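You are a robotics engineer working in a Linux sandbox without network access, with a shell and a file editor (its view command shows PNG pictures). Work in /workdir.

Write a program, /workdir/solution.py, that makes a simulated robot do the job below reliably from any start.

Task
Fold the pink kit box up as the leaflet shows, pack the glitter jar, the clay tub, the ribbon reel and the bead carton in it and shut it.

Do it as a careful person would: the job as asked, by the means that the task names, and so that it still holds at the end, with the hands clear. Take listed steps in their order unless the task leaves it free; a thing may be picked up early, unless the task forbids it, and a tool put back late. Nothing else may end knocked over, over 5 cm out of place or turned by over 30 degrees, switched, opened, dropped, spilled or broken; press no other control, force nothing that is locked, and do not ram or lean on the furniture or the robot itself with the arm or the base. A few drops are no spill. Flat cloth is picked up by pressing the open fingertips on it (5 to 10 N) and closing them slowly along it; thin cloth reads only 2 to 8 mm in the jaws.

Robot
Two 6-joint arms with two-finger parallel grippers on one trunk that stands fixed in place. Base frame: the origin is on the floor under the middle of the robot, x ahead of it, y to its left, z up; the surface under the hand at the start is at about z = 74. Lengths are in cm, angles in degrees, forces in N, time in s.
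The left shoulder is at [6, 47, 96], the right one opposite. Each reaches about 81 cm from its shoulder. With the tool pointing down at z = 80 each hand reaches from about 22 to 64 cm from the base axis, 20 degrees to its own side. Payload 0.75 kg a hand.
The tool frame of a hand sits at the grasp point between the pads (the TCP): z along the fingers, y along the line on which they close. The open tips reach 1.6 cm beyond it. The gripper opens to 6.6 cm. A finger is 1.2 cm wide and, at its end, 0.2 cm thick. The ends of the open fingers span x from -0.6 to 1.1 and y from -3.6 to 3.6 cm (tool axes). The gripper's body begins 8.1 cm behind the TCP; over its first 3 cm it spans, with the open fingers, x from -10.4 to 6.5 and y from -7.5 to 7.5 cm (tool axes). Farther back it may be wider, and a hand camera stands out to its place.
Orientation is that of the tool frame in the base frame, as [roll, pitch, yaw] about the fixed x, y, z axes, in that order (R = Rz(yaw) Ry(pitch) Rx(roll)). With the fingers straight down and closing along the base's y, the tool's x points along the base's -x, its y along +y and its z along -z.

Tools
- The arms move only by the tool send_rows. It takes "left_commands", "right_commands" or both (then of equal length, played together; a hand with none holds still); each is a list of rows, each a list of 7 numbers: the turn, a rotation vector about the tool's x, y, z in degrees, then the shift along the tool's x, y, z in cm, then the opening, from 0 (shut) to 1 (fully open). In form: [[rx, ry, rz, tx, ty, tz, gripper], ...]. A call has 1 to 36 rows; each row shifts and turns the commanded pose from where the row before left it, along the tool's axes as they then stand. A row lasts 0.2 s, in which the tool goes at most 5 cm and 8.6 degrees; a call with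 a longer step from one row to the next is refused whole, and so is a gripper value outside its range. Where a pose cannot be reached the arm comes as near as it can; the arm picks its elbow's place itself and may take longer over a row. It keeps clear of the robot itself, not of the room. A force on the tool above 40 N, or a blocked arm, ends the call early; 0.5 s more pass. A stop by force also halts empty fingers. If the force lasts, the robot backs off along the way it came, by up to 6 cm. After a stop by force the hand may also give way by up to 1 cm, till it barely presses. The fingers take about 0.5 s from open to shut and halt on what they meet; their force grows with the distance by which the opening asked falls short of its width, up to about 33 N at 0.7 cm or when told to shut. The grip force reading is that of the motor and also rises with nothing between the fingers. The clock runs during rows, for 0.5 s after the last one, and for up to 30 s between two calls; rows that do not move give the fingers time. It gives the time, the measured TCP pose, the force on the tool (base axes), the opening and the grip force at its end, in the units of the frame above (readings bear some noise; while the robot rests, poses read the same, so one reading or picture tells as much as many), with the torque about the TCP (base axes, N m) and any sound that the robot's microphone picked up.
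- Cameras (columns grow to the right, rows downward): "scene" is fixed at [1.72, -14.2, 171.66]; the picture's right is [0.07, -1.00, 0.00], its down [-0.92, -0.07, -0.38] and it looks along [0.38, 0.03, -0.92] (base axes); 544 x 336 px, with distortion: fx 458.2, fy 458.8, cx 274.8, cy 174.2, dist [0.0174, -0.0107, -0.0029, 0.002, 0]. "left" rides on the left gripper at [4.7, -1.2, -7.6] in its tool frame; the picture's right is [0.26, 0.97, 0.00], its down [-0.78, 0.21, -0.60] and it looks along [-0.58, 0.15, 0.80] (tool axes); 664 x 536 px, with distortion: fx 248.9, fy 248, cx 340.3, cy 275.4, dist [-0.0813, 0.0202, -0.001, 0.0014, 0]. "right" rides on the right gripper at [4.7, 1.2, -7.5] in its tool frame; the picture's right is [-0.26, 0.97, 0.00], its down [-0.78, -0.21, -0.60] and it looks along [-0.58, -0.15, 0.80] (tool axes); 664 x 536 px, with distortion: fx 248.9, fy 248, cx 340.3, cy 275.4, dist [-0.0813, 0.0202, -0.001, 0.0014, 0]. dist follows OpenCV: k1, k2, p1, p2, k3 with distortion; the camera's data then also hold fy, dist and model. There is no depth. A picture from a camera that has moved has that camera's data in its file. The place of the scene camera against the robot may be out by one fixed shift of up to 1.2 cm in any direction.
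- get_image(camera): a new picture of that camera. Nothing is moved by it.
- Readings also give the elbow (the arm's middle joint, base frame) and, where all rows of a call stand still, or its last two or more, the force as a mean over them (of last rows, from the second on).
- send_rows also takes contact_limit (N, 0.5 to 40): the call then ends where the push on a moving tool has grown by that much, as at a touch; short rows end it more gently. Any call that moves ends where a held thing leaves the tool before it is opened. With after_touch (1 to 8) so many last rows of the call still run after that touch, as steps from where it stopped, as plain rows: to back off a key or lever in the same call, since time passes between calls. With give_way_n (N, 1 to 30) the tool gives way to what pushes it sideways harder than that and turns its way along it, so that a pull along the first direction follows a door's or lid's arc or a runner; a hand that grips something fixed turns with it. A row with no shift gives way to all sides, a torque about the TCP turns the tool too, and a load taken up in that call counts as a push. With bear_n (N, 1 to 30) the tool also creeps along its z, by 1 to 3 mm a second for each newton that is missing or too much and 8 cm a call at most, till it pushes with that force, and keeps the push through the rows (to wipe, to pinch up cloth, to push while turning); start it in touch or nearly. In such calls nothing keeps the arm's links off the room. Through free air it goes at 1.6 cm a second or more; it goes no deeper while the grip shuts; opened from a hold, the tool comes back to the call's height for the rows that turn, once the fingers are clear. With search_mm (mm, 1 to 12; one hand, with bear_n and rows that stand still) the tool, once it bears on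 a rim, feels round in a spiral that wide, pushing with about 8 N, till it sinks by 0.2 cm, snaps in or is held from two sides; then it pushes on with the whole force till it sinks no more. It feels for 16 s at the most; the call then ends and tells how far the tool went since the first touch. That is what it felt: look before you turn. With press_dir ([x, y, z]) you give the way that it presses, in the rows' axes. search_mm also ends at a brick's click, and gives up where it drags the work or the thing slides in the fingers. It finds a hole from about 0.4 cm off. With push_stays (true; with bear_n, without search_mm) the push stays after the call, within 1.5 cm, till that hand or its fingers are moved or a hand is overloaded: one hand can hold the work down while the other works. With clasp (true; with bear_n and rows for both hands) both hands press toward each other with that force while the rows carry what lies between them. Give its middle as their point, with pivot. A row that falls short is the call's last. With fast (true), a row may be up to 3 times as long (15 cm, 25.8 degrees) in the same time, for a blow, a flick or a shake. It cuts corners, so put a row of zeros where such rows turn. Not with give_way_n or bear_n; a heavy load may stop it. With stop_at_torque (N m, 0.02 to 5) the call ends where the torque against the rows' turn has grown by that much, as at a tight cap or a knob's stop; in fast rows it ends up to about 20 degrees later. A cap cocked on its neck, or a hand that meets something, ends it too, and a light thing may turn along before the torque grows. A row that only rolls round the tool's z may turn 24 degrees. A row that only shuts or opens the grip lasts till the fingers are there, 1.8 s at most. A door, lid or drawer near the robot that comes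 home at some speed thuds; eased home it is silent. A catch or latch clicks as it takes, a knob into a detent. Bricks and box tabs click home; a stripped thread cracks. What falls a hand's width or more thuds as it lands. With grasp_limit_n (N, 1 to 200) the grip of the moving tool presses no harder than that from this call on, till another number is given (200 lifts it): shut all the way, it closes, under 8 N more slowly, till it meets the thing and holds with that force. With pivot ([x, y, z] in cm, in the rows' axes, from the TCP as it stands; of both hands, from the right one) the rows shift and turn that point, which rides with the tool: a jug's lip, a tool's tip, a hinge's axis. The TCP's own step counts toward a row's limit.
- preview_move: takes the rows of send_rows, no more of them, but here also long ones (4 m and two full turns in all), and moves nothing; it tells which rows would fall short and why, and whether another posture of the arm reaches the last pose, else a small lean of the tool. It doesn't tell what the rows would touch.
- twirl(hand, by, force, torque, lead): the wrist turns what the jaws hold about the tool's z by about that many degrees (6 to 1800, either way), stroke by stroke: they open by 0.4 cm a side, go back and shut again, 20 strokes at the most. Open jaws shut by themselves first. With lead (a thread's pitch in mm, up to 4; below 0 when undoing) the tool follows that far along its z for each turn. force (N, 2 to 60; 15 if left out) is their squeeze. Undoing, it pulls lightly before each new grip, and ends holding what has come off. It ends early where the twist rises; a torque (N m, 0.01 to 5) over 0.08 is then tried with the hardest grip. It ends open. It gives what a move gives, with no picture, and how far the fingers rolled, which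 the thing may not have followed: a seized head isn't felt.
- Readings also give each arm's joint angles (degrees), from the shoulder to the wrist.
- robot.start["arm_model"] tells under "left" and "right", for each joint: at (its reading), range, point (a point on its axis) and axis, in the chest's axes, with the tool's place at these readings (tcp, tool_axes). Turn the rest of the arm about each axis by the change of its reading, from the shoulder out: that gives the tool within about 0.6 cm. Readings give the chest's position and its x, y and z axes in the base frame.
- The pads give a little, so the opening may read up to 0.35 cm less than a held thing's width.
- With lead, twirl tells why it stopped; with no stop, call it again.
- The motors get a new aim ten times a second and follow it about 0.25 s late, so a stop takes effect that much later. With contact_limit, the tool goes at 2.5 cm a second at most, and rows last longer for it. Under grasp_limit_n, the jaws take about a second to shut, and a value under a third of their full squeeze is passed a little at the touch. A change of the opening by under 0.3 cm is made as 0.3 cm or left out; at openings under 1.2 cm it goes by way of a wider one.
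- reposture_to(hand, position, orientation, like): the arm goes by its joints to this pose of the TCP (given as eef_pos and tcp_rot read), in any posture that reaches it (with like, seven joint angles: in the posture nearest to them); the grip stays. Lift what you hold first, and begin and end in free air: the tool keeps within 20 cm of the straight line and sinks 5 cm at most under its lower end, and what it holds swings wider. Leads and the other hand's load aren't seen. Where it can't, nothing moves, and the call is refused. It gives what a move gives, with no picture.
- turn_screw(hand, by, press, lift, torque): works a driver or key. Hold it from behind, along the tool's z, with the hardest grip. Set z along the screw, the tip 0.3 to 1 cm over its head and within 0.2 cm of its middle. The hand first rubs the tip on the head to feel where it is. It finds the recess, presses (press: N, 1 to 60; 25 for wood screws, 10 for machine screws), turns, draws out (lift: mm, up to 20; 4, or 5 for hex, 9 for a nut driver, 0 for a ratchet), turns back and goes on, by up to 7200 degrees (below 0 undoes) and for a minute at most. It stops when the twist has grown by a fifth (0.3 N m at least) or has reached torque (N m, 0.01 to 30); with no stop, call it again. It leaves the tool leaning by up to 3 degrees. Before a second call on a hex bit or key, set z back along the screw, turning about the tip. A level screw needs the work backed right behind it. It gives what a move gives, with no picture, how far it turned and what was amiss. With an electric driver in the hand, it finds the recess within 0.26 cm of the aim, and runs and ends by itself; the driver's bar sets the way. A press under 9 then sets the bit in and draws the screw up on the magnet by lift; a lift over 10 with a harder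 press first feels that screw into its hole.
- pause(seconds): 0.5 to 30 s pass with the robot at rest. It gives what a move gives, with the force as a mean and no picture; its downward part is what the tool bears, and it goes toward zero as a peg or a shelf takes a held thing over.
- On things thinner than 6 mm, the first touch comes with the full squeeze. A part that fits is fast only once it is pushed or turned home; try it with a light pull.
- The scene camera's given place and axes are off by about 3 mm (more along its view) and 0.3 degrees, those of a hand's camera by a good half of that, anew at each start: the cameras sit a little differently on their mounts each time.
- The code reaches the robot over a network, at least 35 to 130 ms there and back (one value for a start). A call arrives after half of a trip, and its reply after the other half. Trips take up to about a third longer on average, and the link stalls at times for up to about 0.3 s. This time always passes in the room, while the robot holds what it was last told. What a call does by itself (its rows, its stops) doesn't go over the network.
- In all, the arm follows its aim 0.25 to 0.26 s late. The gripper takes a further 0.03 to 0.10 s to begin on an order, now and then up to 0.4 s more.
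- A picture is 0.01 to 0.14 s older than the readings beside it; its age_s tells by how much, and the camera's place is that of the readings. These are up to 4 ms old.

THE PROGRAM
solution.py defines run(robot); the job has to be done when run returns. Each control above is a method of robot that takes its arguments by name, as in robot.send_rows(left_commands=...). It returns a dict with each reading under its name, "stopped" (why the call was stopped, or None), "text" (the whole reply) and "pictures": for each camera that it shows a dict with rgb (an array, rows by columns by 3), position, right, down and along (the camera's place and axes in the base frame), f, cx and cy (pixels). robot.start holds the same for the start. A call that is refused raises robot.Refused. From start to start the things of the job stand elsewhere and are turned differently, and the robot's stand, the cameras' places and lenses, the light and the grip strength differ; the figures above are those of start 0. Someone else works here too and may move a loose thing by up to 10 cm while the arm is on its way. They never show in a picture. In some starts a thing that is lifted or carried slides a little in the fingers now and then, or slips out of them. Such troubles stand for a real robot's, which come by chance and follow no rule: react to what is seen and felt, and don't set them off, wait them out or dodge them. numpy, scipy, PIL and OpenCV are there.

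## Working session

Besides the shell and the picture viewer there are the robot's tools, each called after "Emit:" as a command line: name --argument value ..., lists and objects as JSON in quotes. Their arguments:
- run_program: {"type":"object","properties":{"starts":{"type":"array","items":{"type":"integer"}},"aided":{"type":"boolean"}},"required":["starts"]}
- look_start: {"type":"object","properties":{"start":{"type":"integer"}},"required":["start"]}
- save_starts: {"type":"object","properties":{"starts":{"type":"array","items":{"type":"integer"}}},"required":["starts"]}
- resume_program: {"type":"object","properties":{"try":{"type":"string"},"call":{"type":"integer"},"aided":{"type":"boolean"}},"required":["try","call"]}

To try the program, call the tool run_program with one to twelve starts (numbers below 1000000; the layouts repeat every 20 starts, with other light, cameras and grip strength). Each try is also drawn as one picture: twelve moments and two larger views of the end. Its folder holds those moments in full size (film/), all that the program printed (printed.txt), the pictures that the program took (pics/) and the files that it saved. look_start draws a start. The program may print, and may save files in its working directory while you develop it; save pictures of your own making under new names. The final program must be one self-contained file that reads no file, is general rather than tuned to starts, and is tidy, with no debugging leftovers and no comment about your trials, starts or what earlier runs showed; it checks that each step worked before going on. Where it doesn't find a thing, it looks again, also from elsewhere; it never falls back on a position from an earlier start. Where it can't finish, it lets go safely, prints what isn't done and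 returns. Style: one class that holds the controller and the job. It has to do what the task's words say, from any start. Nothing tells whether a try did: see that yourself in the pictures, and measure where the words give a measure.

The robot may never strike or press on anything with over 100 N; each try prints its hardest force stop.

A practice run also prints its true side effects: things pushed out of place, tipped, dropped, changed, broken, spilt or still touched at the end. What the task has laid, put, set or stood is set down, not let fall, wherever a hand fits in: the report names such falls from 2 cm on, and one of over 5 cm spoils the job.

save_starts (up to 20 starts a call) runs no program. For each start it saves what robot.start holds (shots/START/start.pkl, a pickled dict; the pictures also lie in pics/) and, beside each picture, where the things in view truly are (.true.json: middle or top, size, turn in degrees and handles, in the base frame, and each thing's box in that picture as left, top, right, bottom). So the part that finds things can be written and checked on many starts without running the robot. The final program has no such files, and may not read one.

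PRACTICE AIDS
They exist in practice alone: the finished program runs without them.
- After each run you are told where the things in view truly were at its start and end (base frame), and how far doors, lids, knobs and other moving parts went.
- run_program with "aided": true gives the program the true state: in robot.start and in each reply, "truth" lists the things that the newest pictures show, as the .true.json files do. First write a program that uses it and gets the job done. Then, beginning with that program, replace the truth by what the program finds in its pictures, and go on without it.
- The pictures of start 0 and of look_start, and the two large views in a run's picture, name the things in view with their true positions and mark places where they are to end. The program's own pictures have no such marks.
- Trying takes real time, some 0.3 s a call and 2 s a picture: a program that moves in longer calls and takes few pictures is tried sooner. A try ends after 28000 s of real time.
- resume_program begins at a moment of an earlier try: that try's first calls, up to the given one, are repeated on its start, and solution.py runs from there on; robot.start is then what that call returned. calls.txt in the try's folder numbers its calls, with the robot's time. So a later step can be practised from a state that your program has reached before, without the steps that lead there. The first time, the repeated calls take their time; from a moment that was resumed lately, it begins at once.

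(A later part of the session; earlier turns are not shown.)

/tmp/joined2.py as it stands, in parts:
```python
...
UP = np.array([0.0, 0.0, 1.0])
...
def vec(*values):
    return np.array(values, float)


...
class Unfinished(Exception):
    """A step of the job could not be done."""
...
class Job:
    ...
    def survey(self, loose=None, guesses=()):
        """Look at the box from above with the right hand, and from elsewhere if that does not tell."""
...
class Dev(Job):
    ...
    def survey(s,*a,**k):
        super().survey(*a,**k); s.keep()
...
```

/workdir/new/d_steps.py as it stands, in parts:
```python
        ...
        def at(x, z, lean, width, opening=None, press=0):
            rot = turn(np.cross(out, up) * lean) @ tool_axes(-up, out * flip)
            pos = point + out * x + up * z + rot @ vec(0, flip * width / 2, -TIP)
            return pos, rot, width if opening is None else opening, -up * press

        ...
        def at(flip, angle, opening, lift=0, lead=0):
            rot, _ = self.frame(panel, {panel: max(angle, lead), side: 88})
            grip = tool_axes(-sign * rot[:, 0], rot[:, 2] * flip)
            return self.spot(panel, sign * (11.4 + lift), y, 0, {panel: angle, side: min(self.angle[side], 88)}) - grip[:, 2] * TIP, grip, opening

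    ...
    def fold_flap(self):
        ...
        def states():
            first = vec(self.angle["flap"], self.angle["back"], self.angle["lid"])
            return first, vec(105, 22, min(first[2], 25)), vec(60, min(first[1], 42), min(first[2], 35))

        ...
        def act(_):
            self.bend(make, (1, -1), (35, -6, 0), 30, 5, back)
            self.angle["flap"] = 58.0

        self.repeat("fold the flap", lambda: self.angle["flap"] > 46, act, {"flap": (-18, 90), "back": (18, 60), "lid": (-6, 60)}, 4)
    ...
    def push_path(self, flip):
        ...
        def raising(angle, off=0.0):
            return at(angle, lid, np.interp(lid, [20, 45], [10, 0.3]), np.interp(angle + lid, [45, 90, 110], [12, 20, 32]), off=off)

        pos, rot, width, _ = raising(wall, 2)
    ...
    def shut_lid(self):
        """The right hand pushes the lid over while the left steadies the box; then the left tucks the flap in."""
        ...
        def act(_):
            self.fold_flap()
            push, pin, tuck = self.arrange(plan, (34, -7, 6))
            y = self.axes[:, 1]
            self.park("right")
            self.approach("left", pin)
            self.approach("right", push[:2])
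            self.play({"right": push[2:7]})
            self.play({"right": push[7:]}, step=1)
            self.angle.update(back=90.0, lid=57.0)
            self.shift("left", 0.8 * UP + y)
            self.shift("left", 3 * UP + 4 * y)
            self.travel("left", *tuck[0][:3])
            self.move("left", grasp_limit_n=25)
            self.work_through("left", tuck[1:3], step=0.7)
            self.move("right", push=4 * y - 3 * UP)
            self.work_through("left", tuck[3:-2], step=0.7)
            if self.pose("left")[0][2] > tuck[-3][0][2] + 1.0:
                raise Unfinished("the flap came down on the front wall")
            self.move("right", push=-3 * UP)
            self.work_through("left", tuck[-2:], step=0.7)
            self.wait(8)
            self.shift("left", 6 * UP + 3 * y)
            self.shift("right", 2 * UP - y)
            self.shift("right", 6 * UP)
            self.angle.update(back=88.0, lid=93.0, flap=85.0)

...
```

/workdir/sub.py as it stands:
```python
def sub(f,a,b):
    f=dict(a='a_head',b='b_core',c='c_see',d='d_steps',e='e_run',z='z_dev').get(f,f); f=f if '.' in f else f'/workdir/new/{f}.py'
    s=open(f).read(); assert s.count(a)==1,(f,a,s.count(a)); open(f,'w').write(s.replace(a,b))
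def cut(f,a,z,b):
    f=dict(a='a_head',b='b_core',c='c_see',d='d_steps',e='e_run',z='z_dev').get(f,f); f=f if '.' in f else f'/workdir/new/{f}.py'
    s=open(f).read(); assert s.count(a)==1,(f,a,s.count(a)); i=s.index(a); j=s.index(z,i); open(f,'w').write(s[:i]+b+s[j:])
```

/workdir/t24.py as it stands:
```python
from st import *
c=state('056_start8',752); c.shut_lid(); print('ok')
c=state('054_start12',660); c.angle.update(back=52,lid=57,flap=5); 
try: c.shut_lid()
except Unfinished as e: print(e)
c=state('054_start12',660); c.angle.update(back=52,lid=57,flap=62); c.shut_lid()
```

```bash
cd /workdir; ./seg 057_start8 755 800 | cut -c1-135; ./lg 058 'LOOK|TROUBLE|UNFIN|PLACE|CRASH|DONE' | cut -c1-170
```

```text
#758 approach l [35. 1.2 80.4] e [-0.12 0.1 -0.02] [0.8 -1.2 -1.8] F [0 0 21] w 0.0 11.5 | FW=90
#760 travel r [37.4 -34.5 81.1] e [0.14 -0.08 0. ] [0.1 0.3 -0.2] F [-3 0 2] w 0.0 19.0 | FW=89
#762 act r [37.4 -16.3 89.2] e [0.21 -0.07 -0.06] [0.5 -0. -0.2] F [0 -1 -3] w 0.0 19.5 | LID=5
#763 act r [37.2 -14.2 80.4] e [-0.01 -0.33 -0.29] [-0.5 -0.4 0.4] F [0 1 4] w 5.98 0.5 | BW=91 B-=90 LID=54 B+=90
#764 act l [35.3 2.1 80.9] e [0.15 0.06 -0.27] [0.1 -0.1 -0.1] F [4 -4 -3] w 0.0 11.7 | BW=90 LID=52 box=(34.7,-6.8,1.0)
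#765 act l [35.2 6.2 84. ] e [0.15 0.15 -0.21] [-0.1 -0.1 0.1] F [3 -4 -3] w 0.0 10.9 |
#768 act l [33.1 -2.9 91.4] e [-0.02 -0.05 0.12] [-0. -0. -0.1] F [-4 7 -1] w 5.41 0.1 | 
#769 act l [33.3 -2.5 86.6] e [0.14 0.09 0.21] [-0.2 -0. 0.2] F [-4 9 1] w 4.8 0.2 | LID=56 FL=66
#770 act l [33.3 -2.8 85.4] e [0.12 -0. -0.26] [0.4 0.3 -0.1] F [4 -9 0] w 3.78 0.9 | LID=64 FL=68 box=(34.8,-7.8,2.0)
#771 act r [37. -13.7 80.5] e [-0.22 0.25 -0.2 ] [-0.1 0.1 0.4] F [0 -4 -3] w 6.05 1.8 | FL=81 box=(34.9,-7.2,2.0)
#772 act l [33.4 -2.6 84.4] e [0.29 0.35 -0.33] [0.9 0.2 0.3] F [3 -2 0] w 3.58 1.7 | BW=89 LID=68 FL=102 box=(35.0,-7.2,2.0)
#773 act l [33.6 -2.6 83.9] e [0.5 0.32 -0.23] [0.7 0.1 0.3] F [4 -2 -1] w 3.14 1.9 | BW=84 B-=89 LID=72 FL=118 B+=89 box=(35.0,-6.9,2.
#774 act l [33.6 -2.6 83.4] e [0.48 0.3 -0.15] [0.6 -0.2 0.3] F [3 -2 0] w 2.82 1.8 | BW=85 W-=89 LID=74 FL=127
#775 act l [33.6 -2.2 82.5] e [0.45 0.24 -0.05] [0.3 -0. 0.3] F [3 -1 0] w 2.82 1.5 | LID=77 FL=128
#776 act l [33.6 -2.1 81.8] e [0.46 0.12 0.2 ] [0.1 -0.1 0.2] F [0 3 4] w 2.82 2.1 | BW=86 LID=79 FL=129
#777 act l [33.5 -1.8 81. ] e [0.38 0.03 0.23] [-0. -0.3 0.2] F [0 1 3] w 2.85 2.2 | BW=87 LID=82 box=(34.9,-6.9,2.0)
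#778 act r [37.1 -13.9 80.5] e [-0.12 0.03 -0.17] [-0.2 -0.4 0.7] F [4 2 -1] w 5.98 0.0 |
#779 act l [33.1 -0.6 82.1] e [0. -0.34 0.33] [-0.7 -0.1 -0. ] F [-3 4 2] w 5.06 0.6 | BW=86 LID=81 FL=91 box=(34.8,-6.8,2.0)
#780 act l [33. -0. 79.8] e [-0.16 0.35 -0.57] [0.4 0.7 0.4] F [-4 7 5] w 5.54 0.0 | BW=90 B-=90 LID=92 FL=88 B+=90
#781 pause BW=89 LID=94 FL=86
#782 act l [33. 2.7 86. ] e [-0.13 0.1 -0.34] [0.4 0.2 -0. ] F [4 -7 -2] w 5.54 0.1 | BW=87 B-=89 LID=93 B+=89 box=(34.7,-6.7,2.0)
#783 act r [37.3 -14.7 82.6] e [0.12 0.19 -0.09] [0.1 0. -0.2] F [4 3 -3] w 5.98 0.2 | 
#784 act r [37.3 -14.8 88.7] e [0.13 0.1 -0.02] [0.3 0.2 -0.3] F [-1 1 -3] w 5.98 0.1 | 
#790 LOOK 299 0.69 [35. -6.7 2.2] err [0.3 0. 0.2] WT=88/80 IW=92/98 BW=84/87 LID=97/93 FL=81/86 t=1415 cpu 42
DONE
== 058_start12
#664 LOOK  463 0.80 [33.9 -8.2  9.8] err [ 0.3  0.1 -0.2] WT=88/81 IW=92/98 BW=51/53 LID=58/56 FL=15/15 t=1302 cpu 11
PLACE bend [ 37. -14.  12.] clear 6.8 l:(-4,20,1) ease 0.9 r:1 all 1.7 1s
#680 LOOK  389 0.75 [ 36.8 -14.3  11.7] err [ 0.3 -0.1  0.7] WT=88/81 IW=92/98? t=1340 cpu 0
#706 LOOK  343 0.66 [ 36.9 -14.4  11.8] err [ 0.3  0.  -0.2] WT=88/81 IW=92/98? BW=28/36 LID=63/42 FL=-9/58 t=1386 cpu 10
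#732 LOOK  411 0.74 [ 36.6 -14.4  11.5] err [ 0.3 -0.   0.5] WT=88/81 IW=92/98? BW=21/21 LID=41/41 FL=-30/60 n=5 t=1438 cpu 3
#736 LOOK  496 0.75 [ 36.6 -14.4  11.5] err [0.3 0.  0.5] WT=88/81 IW=92/98 BW=21/21? LID=41/41 FL=60/60 t=1444 cpu 3
PLACE shut_lid None clear 6.8 r:none 3s
TROUBLE Unfinished('the right hand finds no way to its work')
#745 LOOK  499 0.76 [ 36.6 -14.5  11.5] err [ 0.3 -0.1  0.5] WT=88/81 IW=92/98 BW=21/21? LID=41/41 FL=59/60 t=1457 cpu 13
PLACE shut_lid None clear 6.7 r:none 3s
TROUBLE Unfinished('the right hand finds no way to its work')
#753 LOOK  471 0.73 [ 36.6 -14.4  11.5] err [ 0.3 -0.   0.5] WT=88/81 IW=92/98 BW=21/21? LID=41/41 FL=59/60 t=1480 cpu 11
PLACE shut_lid None clear 6.7 r:none 3s
TROUBLE Unfinished('the right hand finds no way to its work')
#761 LOOK  483 0.74 [ 36.6 -14.4  11.4] err [ 0.3 -0.   0.4] B-=82/87 WT=88/81 IW=92/98 BW=21/21? LID=41/41 FL=59/60 t=1500 cpu 13
PLACE shut_lid None clear 6.7 r:none 3s
TROUBLE Unfinished('the right hand finds no way to its work')
#771 LOOK  442 0.78 [ 36.6 -14.4  11.5] err [0.3 0.  0.5] WT=88/81 IW=92/98? BW=27/21 LID=32/41 FL=69/60 t=1526 cpu 13
PLACE shut_lid [34.  -6.5  6. ] clear 3.6 r:1 all 1.4 l:1 ease 2.2 l:(0,-2,1) ease 1.9 0s
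#787 LOOK  532 0.80 [33.8 -6.7  5.6] err [ 0.3 -0.   0.6] WT=88/81 IW=92/98? BW=26/22 LID=33/41 FL=68/60 t=1564 cpu 0
TROUBLE Unfinished('a move ended early: stopped in row 9 (right hand): the force on the tool passed its limit at 44 N (the readings are from after the stop); the commande
#810 LOOK  473 0.81 [34.8 -5.8  9. ] err [ 0.3 -0.  -0. ] WT=88/81 IW=92/98? BW=34/35 LID=53/53 FL=60/60 t=1600 cpu 12
UNFINISHED could not shut the lid: a move ended early: stopped in row 9 (right hand): the force on the tool passed its limit at 44 N (the readings are from after the stop
```

```bash
cd /workdir; python3 - <<'EOF'
from sub import *
sub('d','''            return at(angle, lid, np.interp(lid, [20, 45], [10, 0.3]), np.interp(angle + lid, [45, 90, 110], [12, 20, 32]), off=off)
''','''            along = max(np.interp(lid, [16, 28], [10, 0.3]), np.interp(angle, [20, 52], [8, 0.3]))
            return at(angle, lid, along, np.interp(angle + lid, [45, 90, 110], [12, 20, 32]), off=off)
''')
sub('d','push=4 * y - 3 * UP','push=2 * y - 3 * UP')
sub('d','''            self.angle["flap"] = 58.0
''','''            self.angle.update(zip(("flap", "back", "lid"), states()[2]))
''')
sub('d','vec(105, 22, min(first[2], 25)), vec(60, min(first[1], 42), min(first[2], 35))','vec(105, 22, min(first[2], 25)), vec(60, min(first[1], 38), min(first[2], 40))')
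EOF
cat > e.py <<'EOF'

def exp(c):
    if c.angle['flap']>95: c.survey({"back": (30, 96), "lid": (0, 102), "flap": (0, 99)},[dict(back=52, lid=55, flap=62), dict(back=45, lid=10, flap=60), dict(back=52, lid=57, flap=10)])
    else:
        n=[0]; old=Dev.tuck_path; w=Dev.work_through
        def wt(s,h,stops,**k):
            if n[0]<2:
                stops=[(p+s.axes[:,1]*(0.8 if n[0]==0 else 2.2),r,o+1.5*n[0],f) for p,r,o,f in stops]; n[0]+=1
            w(s,h,stops,**k)
        Dev.work_through=wt
    c.shut_lid()
EOF
./mk e.py; timeout 500 python3 t24.py
```

```text
ok
PLACE bend None clear 3.1 l:(0,0,1) goods 4.7 r:1 all 0.1 1s
```

Emit:
resume_program --try "056_start8" --call 752 --aided true

```text
start 8: the program ran to its end; ended at 1606 s after 139 calls; force stops 0; side effects: none; picture: runs/059_start8/film.png
truly, at the start (base frame, cm): pink kit box middle [37.3, -12.8, 74.1], turned -169.0 degrees; glitter jar middle [40.3, 19.1, 76.5], turned -96.0 degrees; pink kit box inside top [37.3, -12.9, 74.3], turned -169.0 degrees; clay tub middle [39.4, 11.1, 76.4], turned -96.0 degrees; ribbon reel middle [30.4, 20.1, 75.9], turned -96.0 degrees; bead carton middle [29.5, 12.2, 76.0], turned -96.0 degrees; pink kit box front wall middle [35.5, -3.0, 74.1], turned to -0.0 degrees (shut 90.0, open 0.0); pink kit box wall top middle [35.0, -0.4, 74.1], turned to -0.0 degrees (shut 90.0, open 0.0); pink kit box inner wall middle [34.6, 2.1, 74.1], turned to 0.0 degrees (shut 90.0, open 0.0); pink kit box right front ear middle [24.7, -4.7, 74.1], turned to -0.0 degrees (shut 90.0, open 0.0); pink kit box right side middle [26.6, -14.7, 74.1], turned to 0.0 degrees (shut 90.0, open 0.0); pink kit box left front ear middle [46.2, -0.8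, 74.1], turned to -0.0 degrees (shut 90.0, open 0.0); pink kit box left side middle [48.0, -10.8, 74.1], turned to 0.0 degrees (shut 90.0, open 0.0); kit goods board middle [34.9, 15.6, 74.4], turned -96.0 degrees; pink kit box back wall middle [39.1, -22.5, 74.1], turned to -0.0 degrees (shut 90.0, open 0.0); pink kit box right back ear middle [28.4, -24.4, 74.1], turned to 0.0 degrees (shut 90.0, open 0.0)
truly, at the end (base frame, cm): pink kit box inside top [34.2, -6.7, 74.3], turned -171.0 degrees; pink kit box lid middle [34.3, -7.2, 78.3], turned to 95.2 degrees (shut 90.0, open 0.0); pink kit box wall top middle [33.1, 0.8, 78.7], turned to 81.4 degrees (shut 90.0, open 0.0); pink kit box left lid wing middle [42.5, -5.8, 76.6], turned to 87.8 degrees (shut 90.0, open 0.0); pink kit box left side middle [42.8, -5.2, 76.4], turned to 89.7 degrees (shut 90.0, open 0.0); pink kit box back wall middle [35.4, -14.2, 76.4], turned to 87.4 degrees (shut 90.0, open 0.0); pink kit box inner wall middle [33.2, 0.4, 76.5], turned to 97.5 degrees (shut 90.0, open 0.0); pink kit box lid flap middle [33.2, -0.1, 76.2], turned to 84.4 degrees (shut 90.0, open 0.0); pink kit box front wall middle [33.1, 1.1, 76.4], turned to 89.4 degrees (shut 90.0, open 0.0); pink kit box right lid wing middle [26.1, -8.2, 76.6], turned to 88.4 degrees (shut 90.0, open 0.0); pink kit box right side middle [25.6, -7.8, 76.4], turned to 89.7 degrees (shut 90.0, open 0.0); kit goods board middle [34.9, 15.6, 74.4], turned -96.0 degrees; leaflet middle [67.0, -11.7, 87.3], turned -101.0 degrees
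truly, parts that move: pink kit box front wall turns from 90 (shut) to 0 (open) degrees: -0 at the start, -0 to 90.5 on the way, 89.4 at the end; pink kit box wall top turns from 90 (shut) to 0 (open) degrees: -0 at the start, -0 to 81.9 on the way, 81.4 at the end; pink kit box inner wall turns from 90 (shut) to 0 (open) degrees: 0 at the start, 0 to 99.5 on the way, 97.5 at the end; pink kit box right front ear turns from 90 (shut) to 0 (open) degrees: -0 at the start, -0 to 90 on the way, 89.6 at the end; pink kit box right side turns from 90 (shut) to 0 (open) degrees: 0 at the start, 0 to 89.7 on the way, 89.7 at the end; pink kit box left front ear turns from 90 (shut) to 0 (open) degrees: -0 at the start, -0 to -0 on the way, -0 at the end; pink kit box left side turns from 90 (shut) to 0 (open) degrees: 0 at the start, 0 to 89.7 on the way, 89.7 at the end; pink kit box back wall turns from 90 (shut) to 0 (open) degrees: -0 at the start, -0 to 90.6 on the way, 87.4 at the end
```

Emit:
resume_program --try "054_start12" --call 660 --aided true

```text
start 12: the program ran to its end; ended at 1480 s after 100 calls; force stops 0; side effects: none; picture: runs/060_start12/film.png
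truly, at the start (base frame, cm): pink kit box middle [32.2, -11.7, 74.1], turned 150.0 degrees; glitter jar middle [39.4, 19.9, 76.5], turned -97.0 degrees; pink kit box inside top [32.1, -11.9, 74.3], turned 150.0 degrees; clay tub middle [38.5, 11.9, 76.4], turned -97.0 degrees; ribbon reel middle [29.5, 21.0, 75.9], turned -97.0 degrees; bead carton middle [28.6, 13.1, 76.0], turned -97.0 degrees; pink kit box front wall middle [37.2, -3.1, 74.1], turned to -0.0 degrees (shut 90.0, open 0.0); pink kit box left side middle [41.7, -17.2, 74.1], turned to 0.0 degrees (shut 90.0, open 0.0); pink kit box wall top middle [38.5, -0.9, 74.1], turned to -0.0 degrees (shut 90.0, open 0.0); pink kit box right side middle [22.8, -6.2, 74.1], turned to 0.0 degrees (shut 90.0, open 0.0); pink kit box back wall middle [27.2, -20.3, 74.1], turned to -0.0 degrees (shut 90.0, open 0.0); pink kit box inner wall middle [39.8, 1.3, 74.1], turned to 0.0 degrees (shut 90.0, open 0.0); pink kit box left front ear middle [46.8, -8.4, 74.1], turned to -0.0 degrees (shut 90.0, open 0.0); pink kit box right front ear middle [27.9, 2.6, 74.1], turned to -0.0 degrees (shut 90.0, open 0.0); pink kit box left back ear middle [36.7, -25.7, 74.1], turned to 0.0 degrees (shut 90.0, open 0.0); pink kit box right back ear middle [17.8, -14.7, 74.1], turned to 0.0 degrees (shut 90.0, open 0.0)
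truly, at the end (base frame, cm): pink kit box inside top [33.5, -6.3, 74.3], turned -173.0 degrees; pink kit box lid middle [33.6, -6.9, 78.3], turned to 95.3 degrees (shut 90.0, open 0.0); pink kit box wall top middle [32.6, 1.1, 78.7], turned to 80.8 degrees (shut 90.0, open 0.0); pink kit box left lid wing middle [41.7, -5.7, 76.6], turned to 88.0 degrees (shut 90.0, open 0.0); pink kit box left side middle [42.1, -5.1, 76.4], turned to 89.7 degrees (shut 90.0, open 0.0); pink kit box back wall middle [34.4, -13.9, 76.4], turned to 87.4 degrees (shut 90.0, open 0.0); pink kit box inner wall middle [32.7, 0.8, 76.5], turned to 98.2 degrees (shut 90.0, open 0.0); pink kit box lid flap middle [32.7, 0.3, 76.2], turned to 84.4 degrees (shut 90.0, open 0.0); pink kit box front wall middle [32.6, 1.5, 76.4], turned to 89.4 degrees (shut 90.0, open 0.0); pink kit box right back ear middle [28.3, -14.2, 76.4], turned to 89.4 degrees (shut 90.0, open 0.0); pink kit box right lid wing middle [25.3, -7.6, 76.6], turned to 87.6 degrees (shut 90.0, open 0.0); pink kit box right side middle [24.9, -7.2, 76.4], turned to 89.7 degrees (shut 90.0, open 0.0); kit goods board middle [34.0, 16.5, 74.4], turned -97.0 degrees; leaflet middle [66.9, -13.0, 87.3], turned -95.0 degrees
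truly, parts that move: pink kit box front wall turns from 90 (shut) to 0 (open) degrees: -0 at the start, -0 to 90 on the way, 89.4 at the end; pink kit box left side turns from 90 (shut) to 0 (open) degrees: 0 at the start, 0 to 89.7 on the way, 89.7 at the end; pink kit box wall top turns from 90 (shut) to 0 (open) degrees: -0 at the start, -0 to 81.3 on the way, 80.8 at the end; pink kit box right side turns from 90 (shut) to 0 (open) degrees: 0 at the start, 0 to 89.7 on the way, 89.7 at the end; pink kit box back wall turns from 90 (shut) to 0 (open) degrees: -0 at the start, -0 to 87.4 on the way, 87.4 at the end; pink kit box inner wall turns from 90 (shut) to 0 (open) degrees: 0 at the start, 0 to 99.4 on the way, 98.2 at the end; pink kit box left front ear turns from 90 (shut) to 0 (open) degrees: -0 at the start, -0 to -0 on the way, -0 at the end; pink kit box right front ear turns from 90 (shut) to 0 (open) degrees: -0 at the start, -0 to -0 on the way, -0 at the end
```

```bash
cd /workdir; ./lg "059 060" 'LOOK|TROUBLE|UNFIN|PLACE|CRASH|DONE' | sed 's/WT=88.8. IW=92.9.?* //' | cut -c1-140; ./seg 059_start8 772 800 | grep -v let_go| cut -c1-135; echo; ./seg 060_start12 735 752 | cut -c1-135
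```

```text
== 059_start8
#790 LOOK  455 0.73 [35.2 -7.   0.3] err [ 0.4  0.  -0.7] BW=51/53 LID=57/55 FL=28/28 W+=92/88 t=1415 cpu 13
PLACE bend [ 39.  -12.5  18. ] clear 4.1 l:(-4,20,1) ease 0.3 r:1 all -0.3 2s
#806 LOOK  392 0.82 [ 38.8 -12.4  18.2] err [ 0.2  0.  -0.8] t=1455 cpu 0
PLACE bend None clear 4.3 l:(-4,10,1) ease 0.5 r:-1 all 0.0 1s
#832 LOOK  389 0.72 [ 38.2 -12.   18.3] err [ 0.1  0.2 -0.7] BW=39/39 LID=40/41 FL=44/56 n=10 t=1510 cpu 3
#836 LOOK  489 0.86 [ 38.2 -12.   18.4] err [ 0.1  0.2 -0.6] BW=39/39 LID=41/41 FL=56/56 t=1516 cpu 3
PLACE shut_lid [34.  -6.5  6. ] clear 3.2 r:1 all 1.2 l:1 ease 2.2 l:(0,-2,1) ease 1.9 0s
#852 LOOK  547 0.84 [34.3 -6.5  5.9] err [ 0.2  0.2 -0.1] t=1543 cpu 0
#890 LOOK  346 0.78 [34.4 -6.4  8.3] err [ 0.2  0.1 -0.7] BW=84/87 LID=100/95 FL=58/84 t=1605 cpu 13
DONE
== 060_start12
#664 LOOK  471 0.81 [33.9 -8.2  9.8] err [ 0.3  0.1 -0.2] BW=51/53 LID=58/56 FL=15/15 t=1302 cpu 13
PLACE bend [ 37. -14.  12.] clear 6.8 l:(-4,20,1) ease 0.9 r:1 all 1.7 1s
#680 LOOK  407 0.79 [ 36.8 -14.3  11.5] err [ 0.3 -0.1  0.5] t=1342 cpu 0
#706 LOOK  453 0.83 [ 36.7 -14.3  11.8] err [ 0.3  0.1 -0.2] BW=35/36 LID=43/42 FL=58/58 t=1389 cpu 3
PLACE shut_lid [34.  -6.5  6. ] clear 3.6 r:1 all 1.7 l:1 ease 2.2 l:(0,-2,1) ease 1.9 0s
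#722 LOOK  524 0.83 [33.9 -6.7  5.4] err [0.3 0.1 0.4] t=1417 cpu 0
#760 LOOK  335 0.75 [33.9 -6.3  7. ] err [ 0.4 -0.1  0. ] BW=83/87 LID=102/95 FL=58/84 t=1480 cpu 13
DONE
#772 wt l [33. -0.8 84.6] e [-0.09 -0.1 -0.19] [0.1 0. -0.2] F [4 -7 0] w 4.93 0.3 | LID=65 FL=65 box=(34.9,-7.1,1.0)
#773 wt l [33.1 -0.8 83.9] e [-0.05 -0.01 -0.19] [0.4 -0.2 -0.2] F [4 -4 -1] w 4.58 0.5 | LID=67 FL=77
#774 wt l [33.1 -0.7 83.4] e [0.01 -0.01 -0.18] [0.1 -0. 0.4] F [3 -4 -1] w 4.29 0.1 | LID=68 FL=85
#775 wt l [33.2 -0.3 82.7] e [0.13 -0.06 0.16] [0.3 -0.3 -0.1] F [1 -1 1] w 4.29 0.4 | LID=71
#776 wt l [33.3 -0.1 81.8] e [0.15 -0.04 0.14] [-0.1 -0.3 -0.3] F [1 0 2] w 4.29 0.2 | LID=74
#777 wt l [33.3 0.1 81.5] e [0.19 -0.28 0.67] [-0.9 -0.6 -0.2] F [0 0 6] w 4.42 3.5 | FW=90 box=(34.9,-7.0,1.0)
#778 act r [37.2 -14.1 80.5] e [-0. -0.15 -0.19] [-0.2 -0.4 0.4] F [3 3 -2] w 5.98 0.0 | 
#779 wt l [33.1 -0.4 81.9] e [0.03 -0.15 0.2 ] [-0.4 0. -0. ] F [-3 7 1] w 4.99 0.0 | FW=89 BW=89 LID=79 FL=48 box=(35.1,-7.6,1.0)
#780 wt l [33.1 -0.3 80.7] e [-0. 0.03 0.32] [-0.4 -0.1 0.4] F [-1 3 11] w 5.57 0.0 | FW=90 WT=81 BW=88 B-=89 LID=90 FL=10 B+=89
#781 pause FL=8
#782 act l [33.1 2.7 86. ] e [0.02 0.09 -0.34] [0.3 0.2 -0. ] F [3 -8 -1] w 5.6 0.0 | FW=89 BW=84 LID=72 FL=27 box=(34.8,-7.0,1.0)
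#783 act r [37.3 -15. 82.5] e [0.12 -0.04 -0.14] [0.2 0. -0.3] F [4 3 -4] w 5.98 0.1 | 
#784 act r [37.2 -14.9 88.8] e [0.05 0.02 0.1 ] [0.5 -0. -0.2] F [-1 0 -4] w 5.98 0.0 | W-=89
#786 travel l [29. 25.8 94.9] e [-0.01 -0.05 -0.09] [0. -0.1 -0.1] F [4 -3 0] w 6.5 0.0 | BW=58 B-=88 LID=56 FL=28 B+=87
#788 travel r [37.8 -7.5 96.5] e [-0.15 0.09 0.28] [0.3 -0.2 0.1] F [-5 -6 -1] w 6.59 0.1 | BW=53 LID=55
#790 LOOK 455 0.73 [35.2 -7. 0.3] err [0.4 0. -0.7] WT=88/81 IW=92/98 BW=51/53 LID=57/55 FL=28/28 W+=92/88 t=1415 cpu 13
PLACE bend [39. -12.5 18. ] clear 4.1 l:(-4,20,1) ease 0.3 r:1 all -0.3 2s
#796 clamp l [30.6 0.3 77.4] e [-0.04 0.02 0.01] [0.1 -0.1 0. ] F [-2 5 3] w 0.86 23.9 | FW=90 IW=100 BW=52 LID=54 box=(34.8,-7.1,1.0)
#798 slide_box l [32.4 -6.8 77.4] e [0.03 0.13 0.03] [-0. 0.2 -0. ] F [-4 11 1] w 0.86 23.6 | box=(38.6,-12.4,18.0)
#799 leave_hold l [32.5 -6.9 77.5] e [0.08 0.01 0.1 ] [0.1 0.1 0.3] F [-4 10 2] w 3.04 0.2 | FW=89 IW=98 box=(38.6,-12.4,19.0)

#735 act l [32.8 6.3 84.2] e [0.16 -0.08 -0.04] [-0.1 -0. -0.1] F [3 -4 -4] w 0.0 19.2 | 
#737 travel l [31.6 -2.6 91.3] e [0.04 0.05 0.01] [0.1 -0.1 0.1] F [-4 7 0] w 5.34 0.1 | box=(33.6,-6.8,5.0)
#738 act l [31.6 -2.6 91.4] e [0.06 0.01 0.06] [0.2 0. 0.2] F [-4 8 -1] w 5.34 0.0 | 
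#739 act l [31.7 -2.3 86.5] e [0.19 0.06 0.04] [-0. 0.1 0.3] F [-5 8 -1] w 4.76 0.0 | 
#740 act l [31.6 -2.5 85.3] e [0.06 0.04 -0.32] [0.3 0.1 0.2] F [5 -9 -1] w 3.84 0.7 | BW=84 LID=71 FL=62 box=(33.7,-7.0,5.0)
#741 act r [36.5 -13.5 80.4] e [-0.07 -0.25 -0.31] [-0.7 0. 0. ] F [-1 -2 -4] w 6.26 1.1 | FL=63 box=(33.8,-6.9,5.0)
#742 act l [31.7 -2.4 84.6] e [0.14 0.27 -0.16] [0.9 0.3 0.1] F [3 -4 -1] w 3.47 1.4 | LID=73 FL=88 box=(33.8,-7.0,6.0)
#743 act l [31.8 -2.5 83.7] e [0.23 0.28 -0.39] [0.9 0.2 0.1] F [2 -2 -2] w 3.23 1.9 | BW=85 LID=76 FL=103 box=(34.0,-7.2,7.0)
#744 act l [31.8 -2.3 83.2] e [0.26 0.31 -0.37] [0.9 0.2 -0.1] F [2 -1 -2] w 2.82 1.9 | LID=78 FL=113 box=(34.1,-7.3,7.0)
#745 act l [31.8 -2. 82.3] e [0.3 0.23 -0.2 ] [0.5 0.2 0.3] F [2 1 0] w 2.82 1.7 | BW=86 LID=81 FL=114 box=(34.1,-7.4,7.0)
#746 act l [31.8 -1.8 81.7] e [0.3 0.18 0.05] [0.2 -0.1 0.5] F [-2 4 3] w 2.79 1.4 | LID=83 FL=117 box=(34.0,-7.4,7.0)
#747 act l [31.8 -1.4 80.8] e [0.32 0.23 0.02] [0.1 0. 0.2] F [0 3 2] w 2.79 1.3 | LID=86 FL=108 box=(34.1,-7.4,7.0)
#748 act r [37. -13.8 80.5] e [0.41 -0.55 -0.2 ] [-0.4 -0.5 -0.2] F [2 -1 -4] w 6.05 1.3 |
#749 act l [31.4 -0.1 81.7] e [0.15 -0.06 -0.09] [-0.2 0.3 0.2] F [-2 4 0] w 4.96 0.0 | LID=85 FL=91 box=(33.6,-6.3,7.0)
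#750 act l [31.5 0.2 79.9] e [0.16 0.34 -0.41] [0.8 0.2 0.2] F [-4 7 6] w 5.58 0.1 | S-=90 BW=87 B+=90 LID=95 FL=84
#751 pause B+=89
#752 act l [31. 2.9 86.1] e [-0.03 0.08 -0.23] [0.3 0.3 0.1] F [4 -7 -2] w 5.58 0.0 | S+=90 box=(33.5,-6.2,7.0)
```

```bash
cd /workdir; cat > e.py <<'EOF'

def exp(c):
    n=[0]; w=Dev.work_through
    def wt(s,h,stops,**k):
        if n[0]<2: stops=[(p+s.axes[:,1]*(1.2 if n[0]==0 else 3.0),r,o+1.5*n[0],f) for p,r,o,f in stops]
        n[0]+=1
        w(s,h,stops,**k)
        if n[0]==2: raise Unfinished('test')
    Dev.work_through=wt
    c.shut_lid()
EOF
./mk e.py; python3 -c "import solution" && rm -f log.txt
```

```text
(no output)
```

Emit:
resume_program --try "056_start8" --call 752 --aided true

```text
start 8: the program ran to its end; ended at 1483 s after 75 calls; force stops 0; side effects: none; picture: runs/061_start8/film.png
truly, at the start (base frame, cm): pink kit box middle [37.3, -12.8, 74.1], turned -169.0 degrees; glitter jar middle [40.3, 19.1, 76.5], turned -96.0 degrees; pink kit box inside top [37.3, -12.9, 74.3], turned -169.0 degrees; clay tub middle [39.4, 11.1, 76.4], turned -96.0 degrees; ribbon reel middle [30.4, 20.1, 75.9], turned -96.0 degrees; bead carton middle [29.5, 12.2, 76.0], turned -96.0 degrees; pink kit box front wall middle [35.5, -3.0, 74.1], turned to -0.0 degrees (shut 90.0, open 0.0); pink kit box wall top middle [35.0, -0.4, 74.1], turned to -0.0 degrees (shut 90.0, open 0.0); pink kit box inner wall middle [34.6, 2.1, 74.1], turned to 0.0 degrees (shut 90.0, open 0.0); pink kit box right front ear middle [24.7, -4.7, 74.1], turned to -0.0 degrees (shut 90.0, open 0.0); pink kit box right side middle [26.6, -14.7, 74.1], turned to 0.0 degrees (shut 90.0, open 0.0); pink kit box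 left front ear middle [46.2, -0.8, 74.1], turned to -0.0 degrees (shut 90.0, open 0.0); pink kit box left side middle [48.0, -10.8, 74.1], turned to 0.0 degrees (shut 90.0, open 0.0); kit goods board middle [34.9, 15.6, 74.4], turned -96.0 degrees; pink kit box back wall middle [39.1, -22.5, 74.1], turned to -0.0 degrees (shut 90.0, open 0.0); pink kit box right back ear middle [28.4, -24.4, 74.1], turned to 0.0 degrees (shut 90.0, open 0.0)
truly, at the end (base frame, cm): pink kit box inside top [34.9, -6.5, 74.3], turned -179.0 degrees; pink kit box lid middle [34.9, -7.0, 78.3], turned to 95.3 degrees (shut 90.0, open 0.0); pink kit box wall top middle [34.7, 1.0, 78.7], turned to 80.5 degrees (shut 90.0, open 0.0); pink kit box left lid wing middle [43.2, -6.6, 76.6], turned to 87.9 degrees (shut 90.0, open 0.0); pink kit box left side middle [43.6, -6.1, 76.4], turned to 89.7 degrees (shut 90.0, open 0.0); pink kit box back wall middle [35.1, -14.1, 76.4], turned to 87.4 degrees (shut 90.0, open 0.0); pink kit box inner wall middle [34.7, 0.7, 76.5], turned to 98.4 degrees (shut 90.0, open 0.0); pink kit box lid flap middle [34.7, 0.2, 76.2], turned to 84.4 degrees (shut 90.0, open 0.0); pink kit box front wall middle [34.7, 1.4, 76.4], turned to 89.4 degrees (shut 90.0, open 0.0); pink kit box right lid wing middle [26.7, -7.0, 76.6], turned to 89.0 degrees (shut 90.0, open 0.0); pink kit box right back ear middle [29.0, -13.8, 76.4], turned to 89.4 degrees (shut 90.0, open 0.0); pink kit box right side middle [26.2, -6.5, 76.4], turned to 89.7 degrees (shut 90.0, open 0.0); kit goods board middle [34.9, 15.6, 74.4], turned -96.0 degrees; leaflet middle [67.0, -11.7, 87.3], turned -101.0 degrees
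truly, parts that move: pink kit box front wall turns from 90 (shut) to 0 (open) degrees: -0 at the start, -0 to 89.5 on the way, 89.4 at the end; pink kit box wall top turns from 90 (shut) to 0 (open) degrees: -0 at the start, -0 to 80.5 on the way, 80.5 at the end; pink kit box inner wall turns from 90 (shut) to 0 (open) degrees: 0 at the start, 0 to 98.5 on the way, 98.4 at the end; pink kit box right front ear turns from 90 (shut) to 0 (open) degrees: -0 at the start, -0 to 89.6 on the way, 89.6 at the end; pink kit box right side turns from 90 (shut) to 0 (open) degrees: 0 at the start, 0 to 89.7 on the way, 89.7 at the end; pink kit box left front ear turns from 90 (shut) to 0 (open) degrees: -0 at the start, -0 to -0 on the way, -0 at the end; pink kit box left side turns from 90 (shut) to 0 (open) degrees: 0 at the start, 0 to 89.7 on the way, 89.7 at the end; pink kit box back wall turns from 90 (shut) to 0 (open) degrees: -0 at the start, -0 to 90.6 on the way, 87.4 at the end
```

```bash
cd /workdir; ./mk; python3 -c "import solution" && rm -f log.txt; cat new/[a-e]_*.py > fallback_061.py; N=6 timeout 400 python3 dry.py 15 16 2>&1 | grep -v PLACE | cut -c1-170
```

```text
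DONE
DONE
== 15 41s
== 16 36s
```

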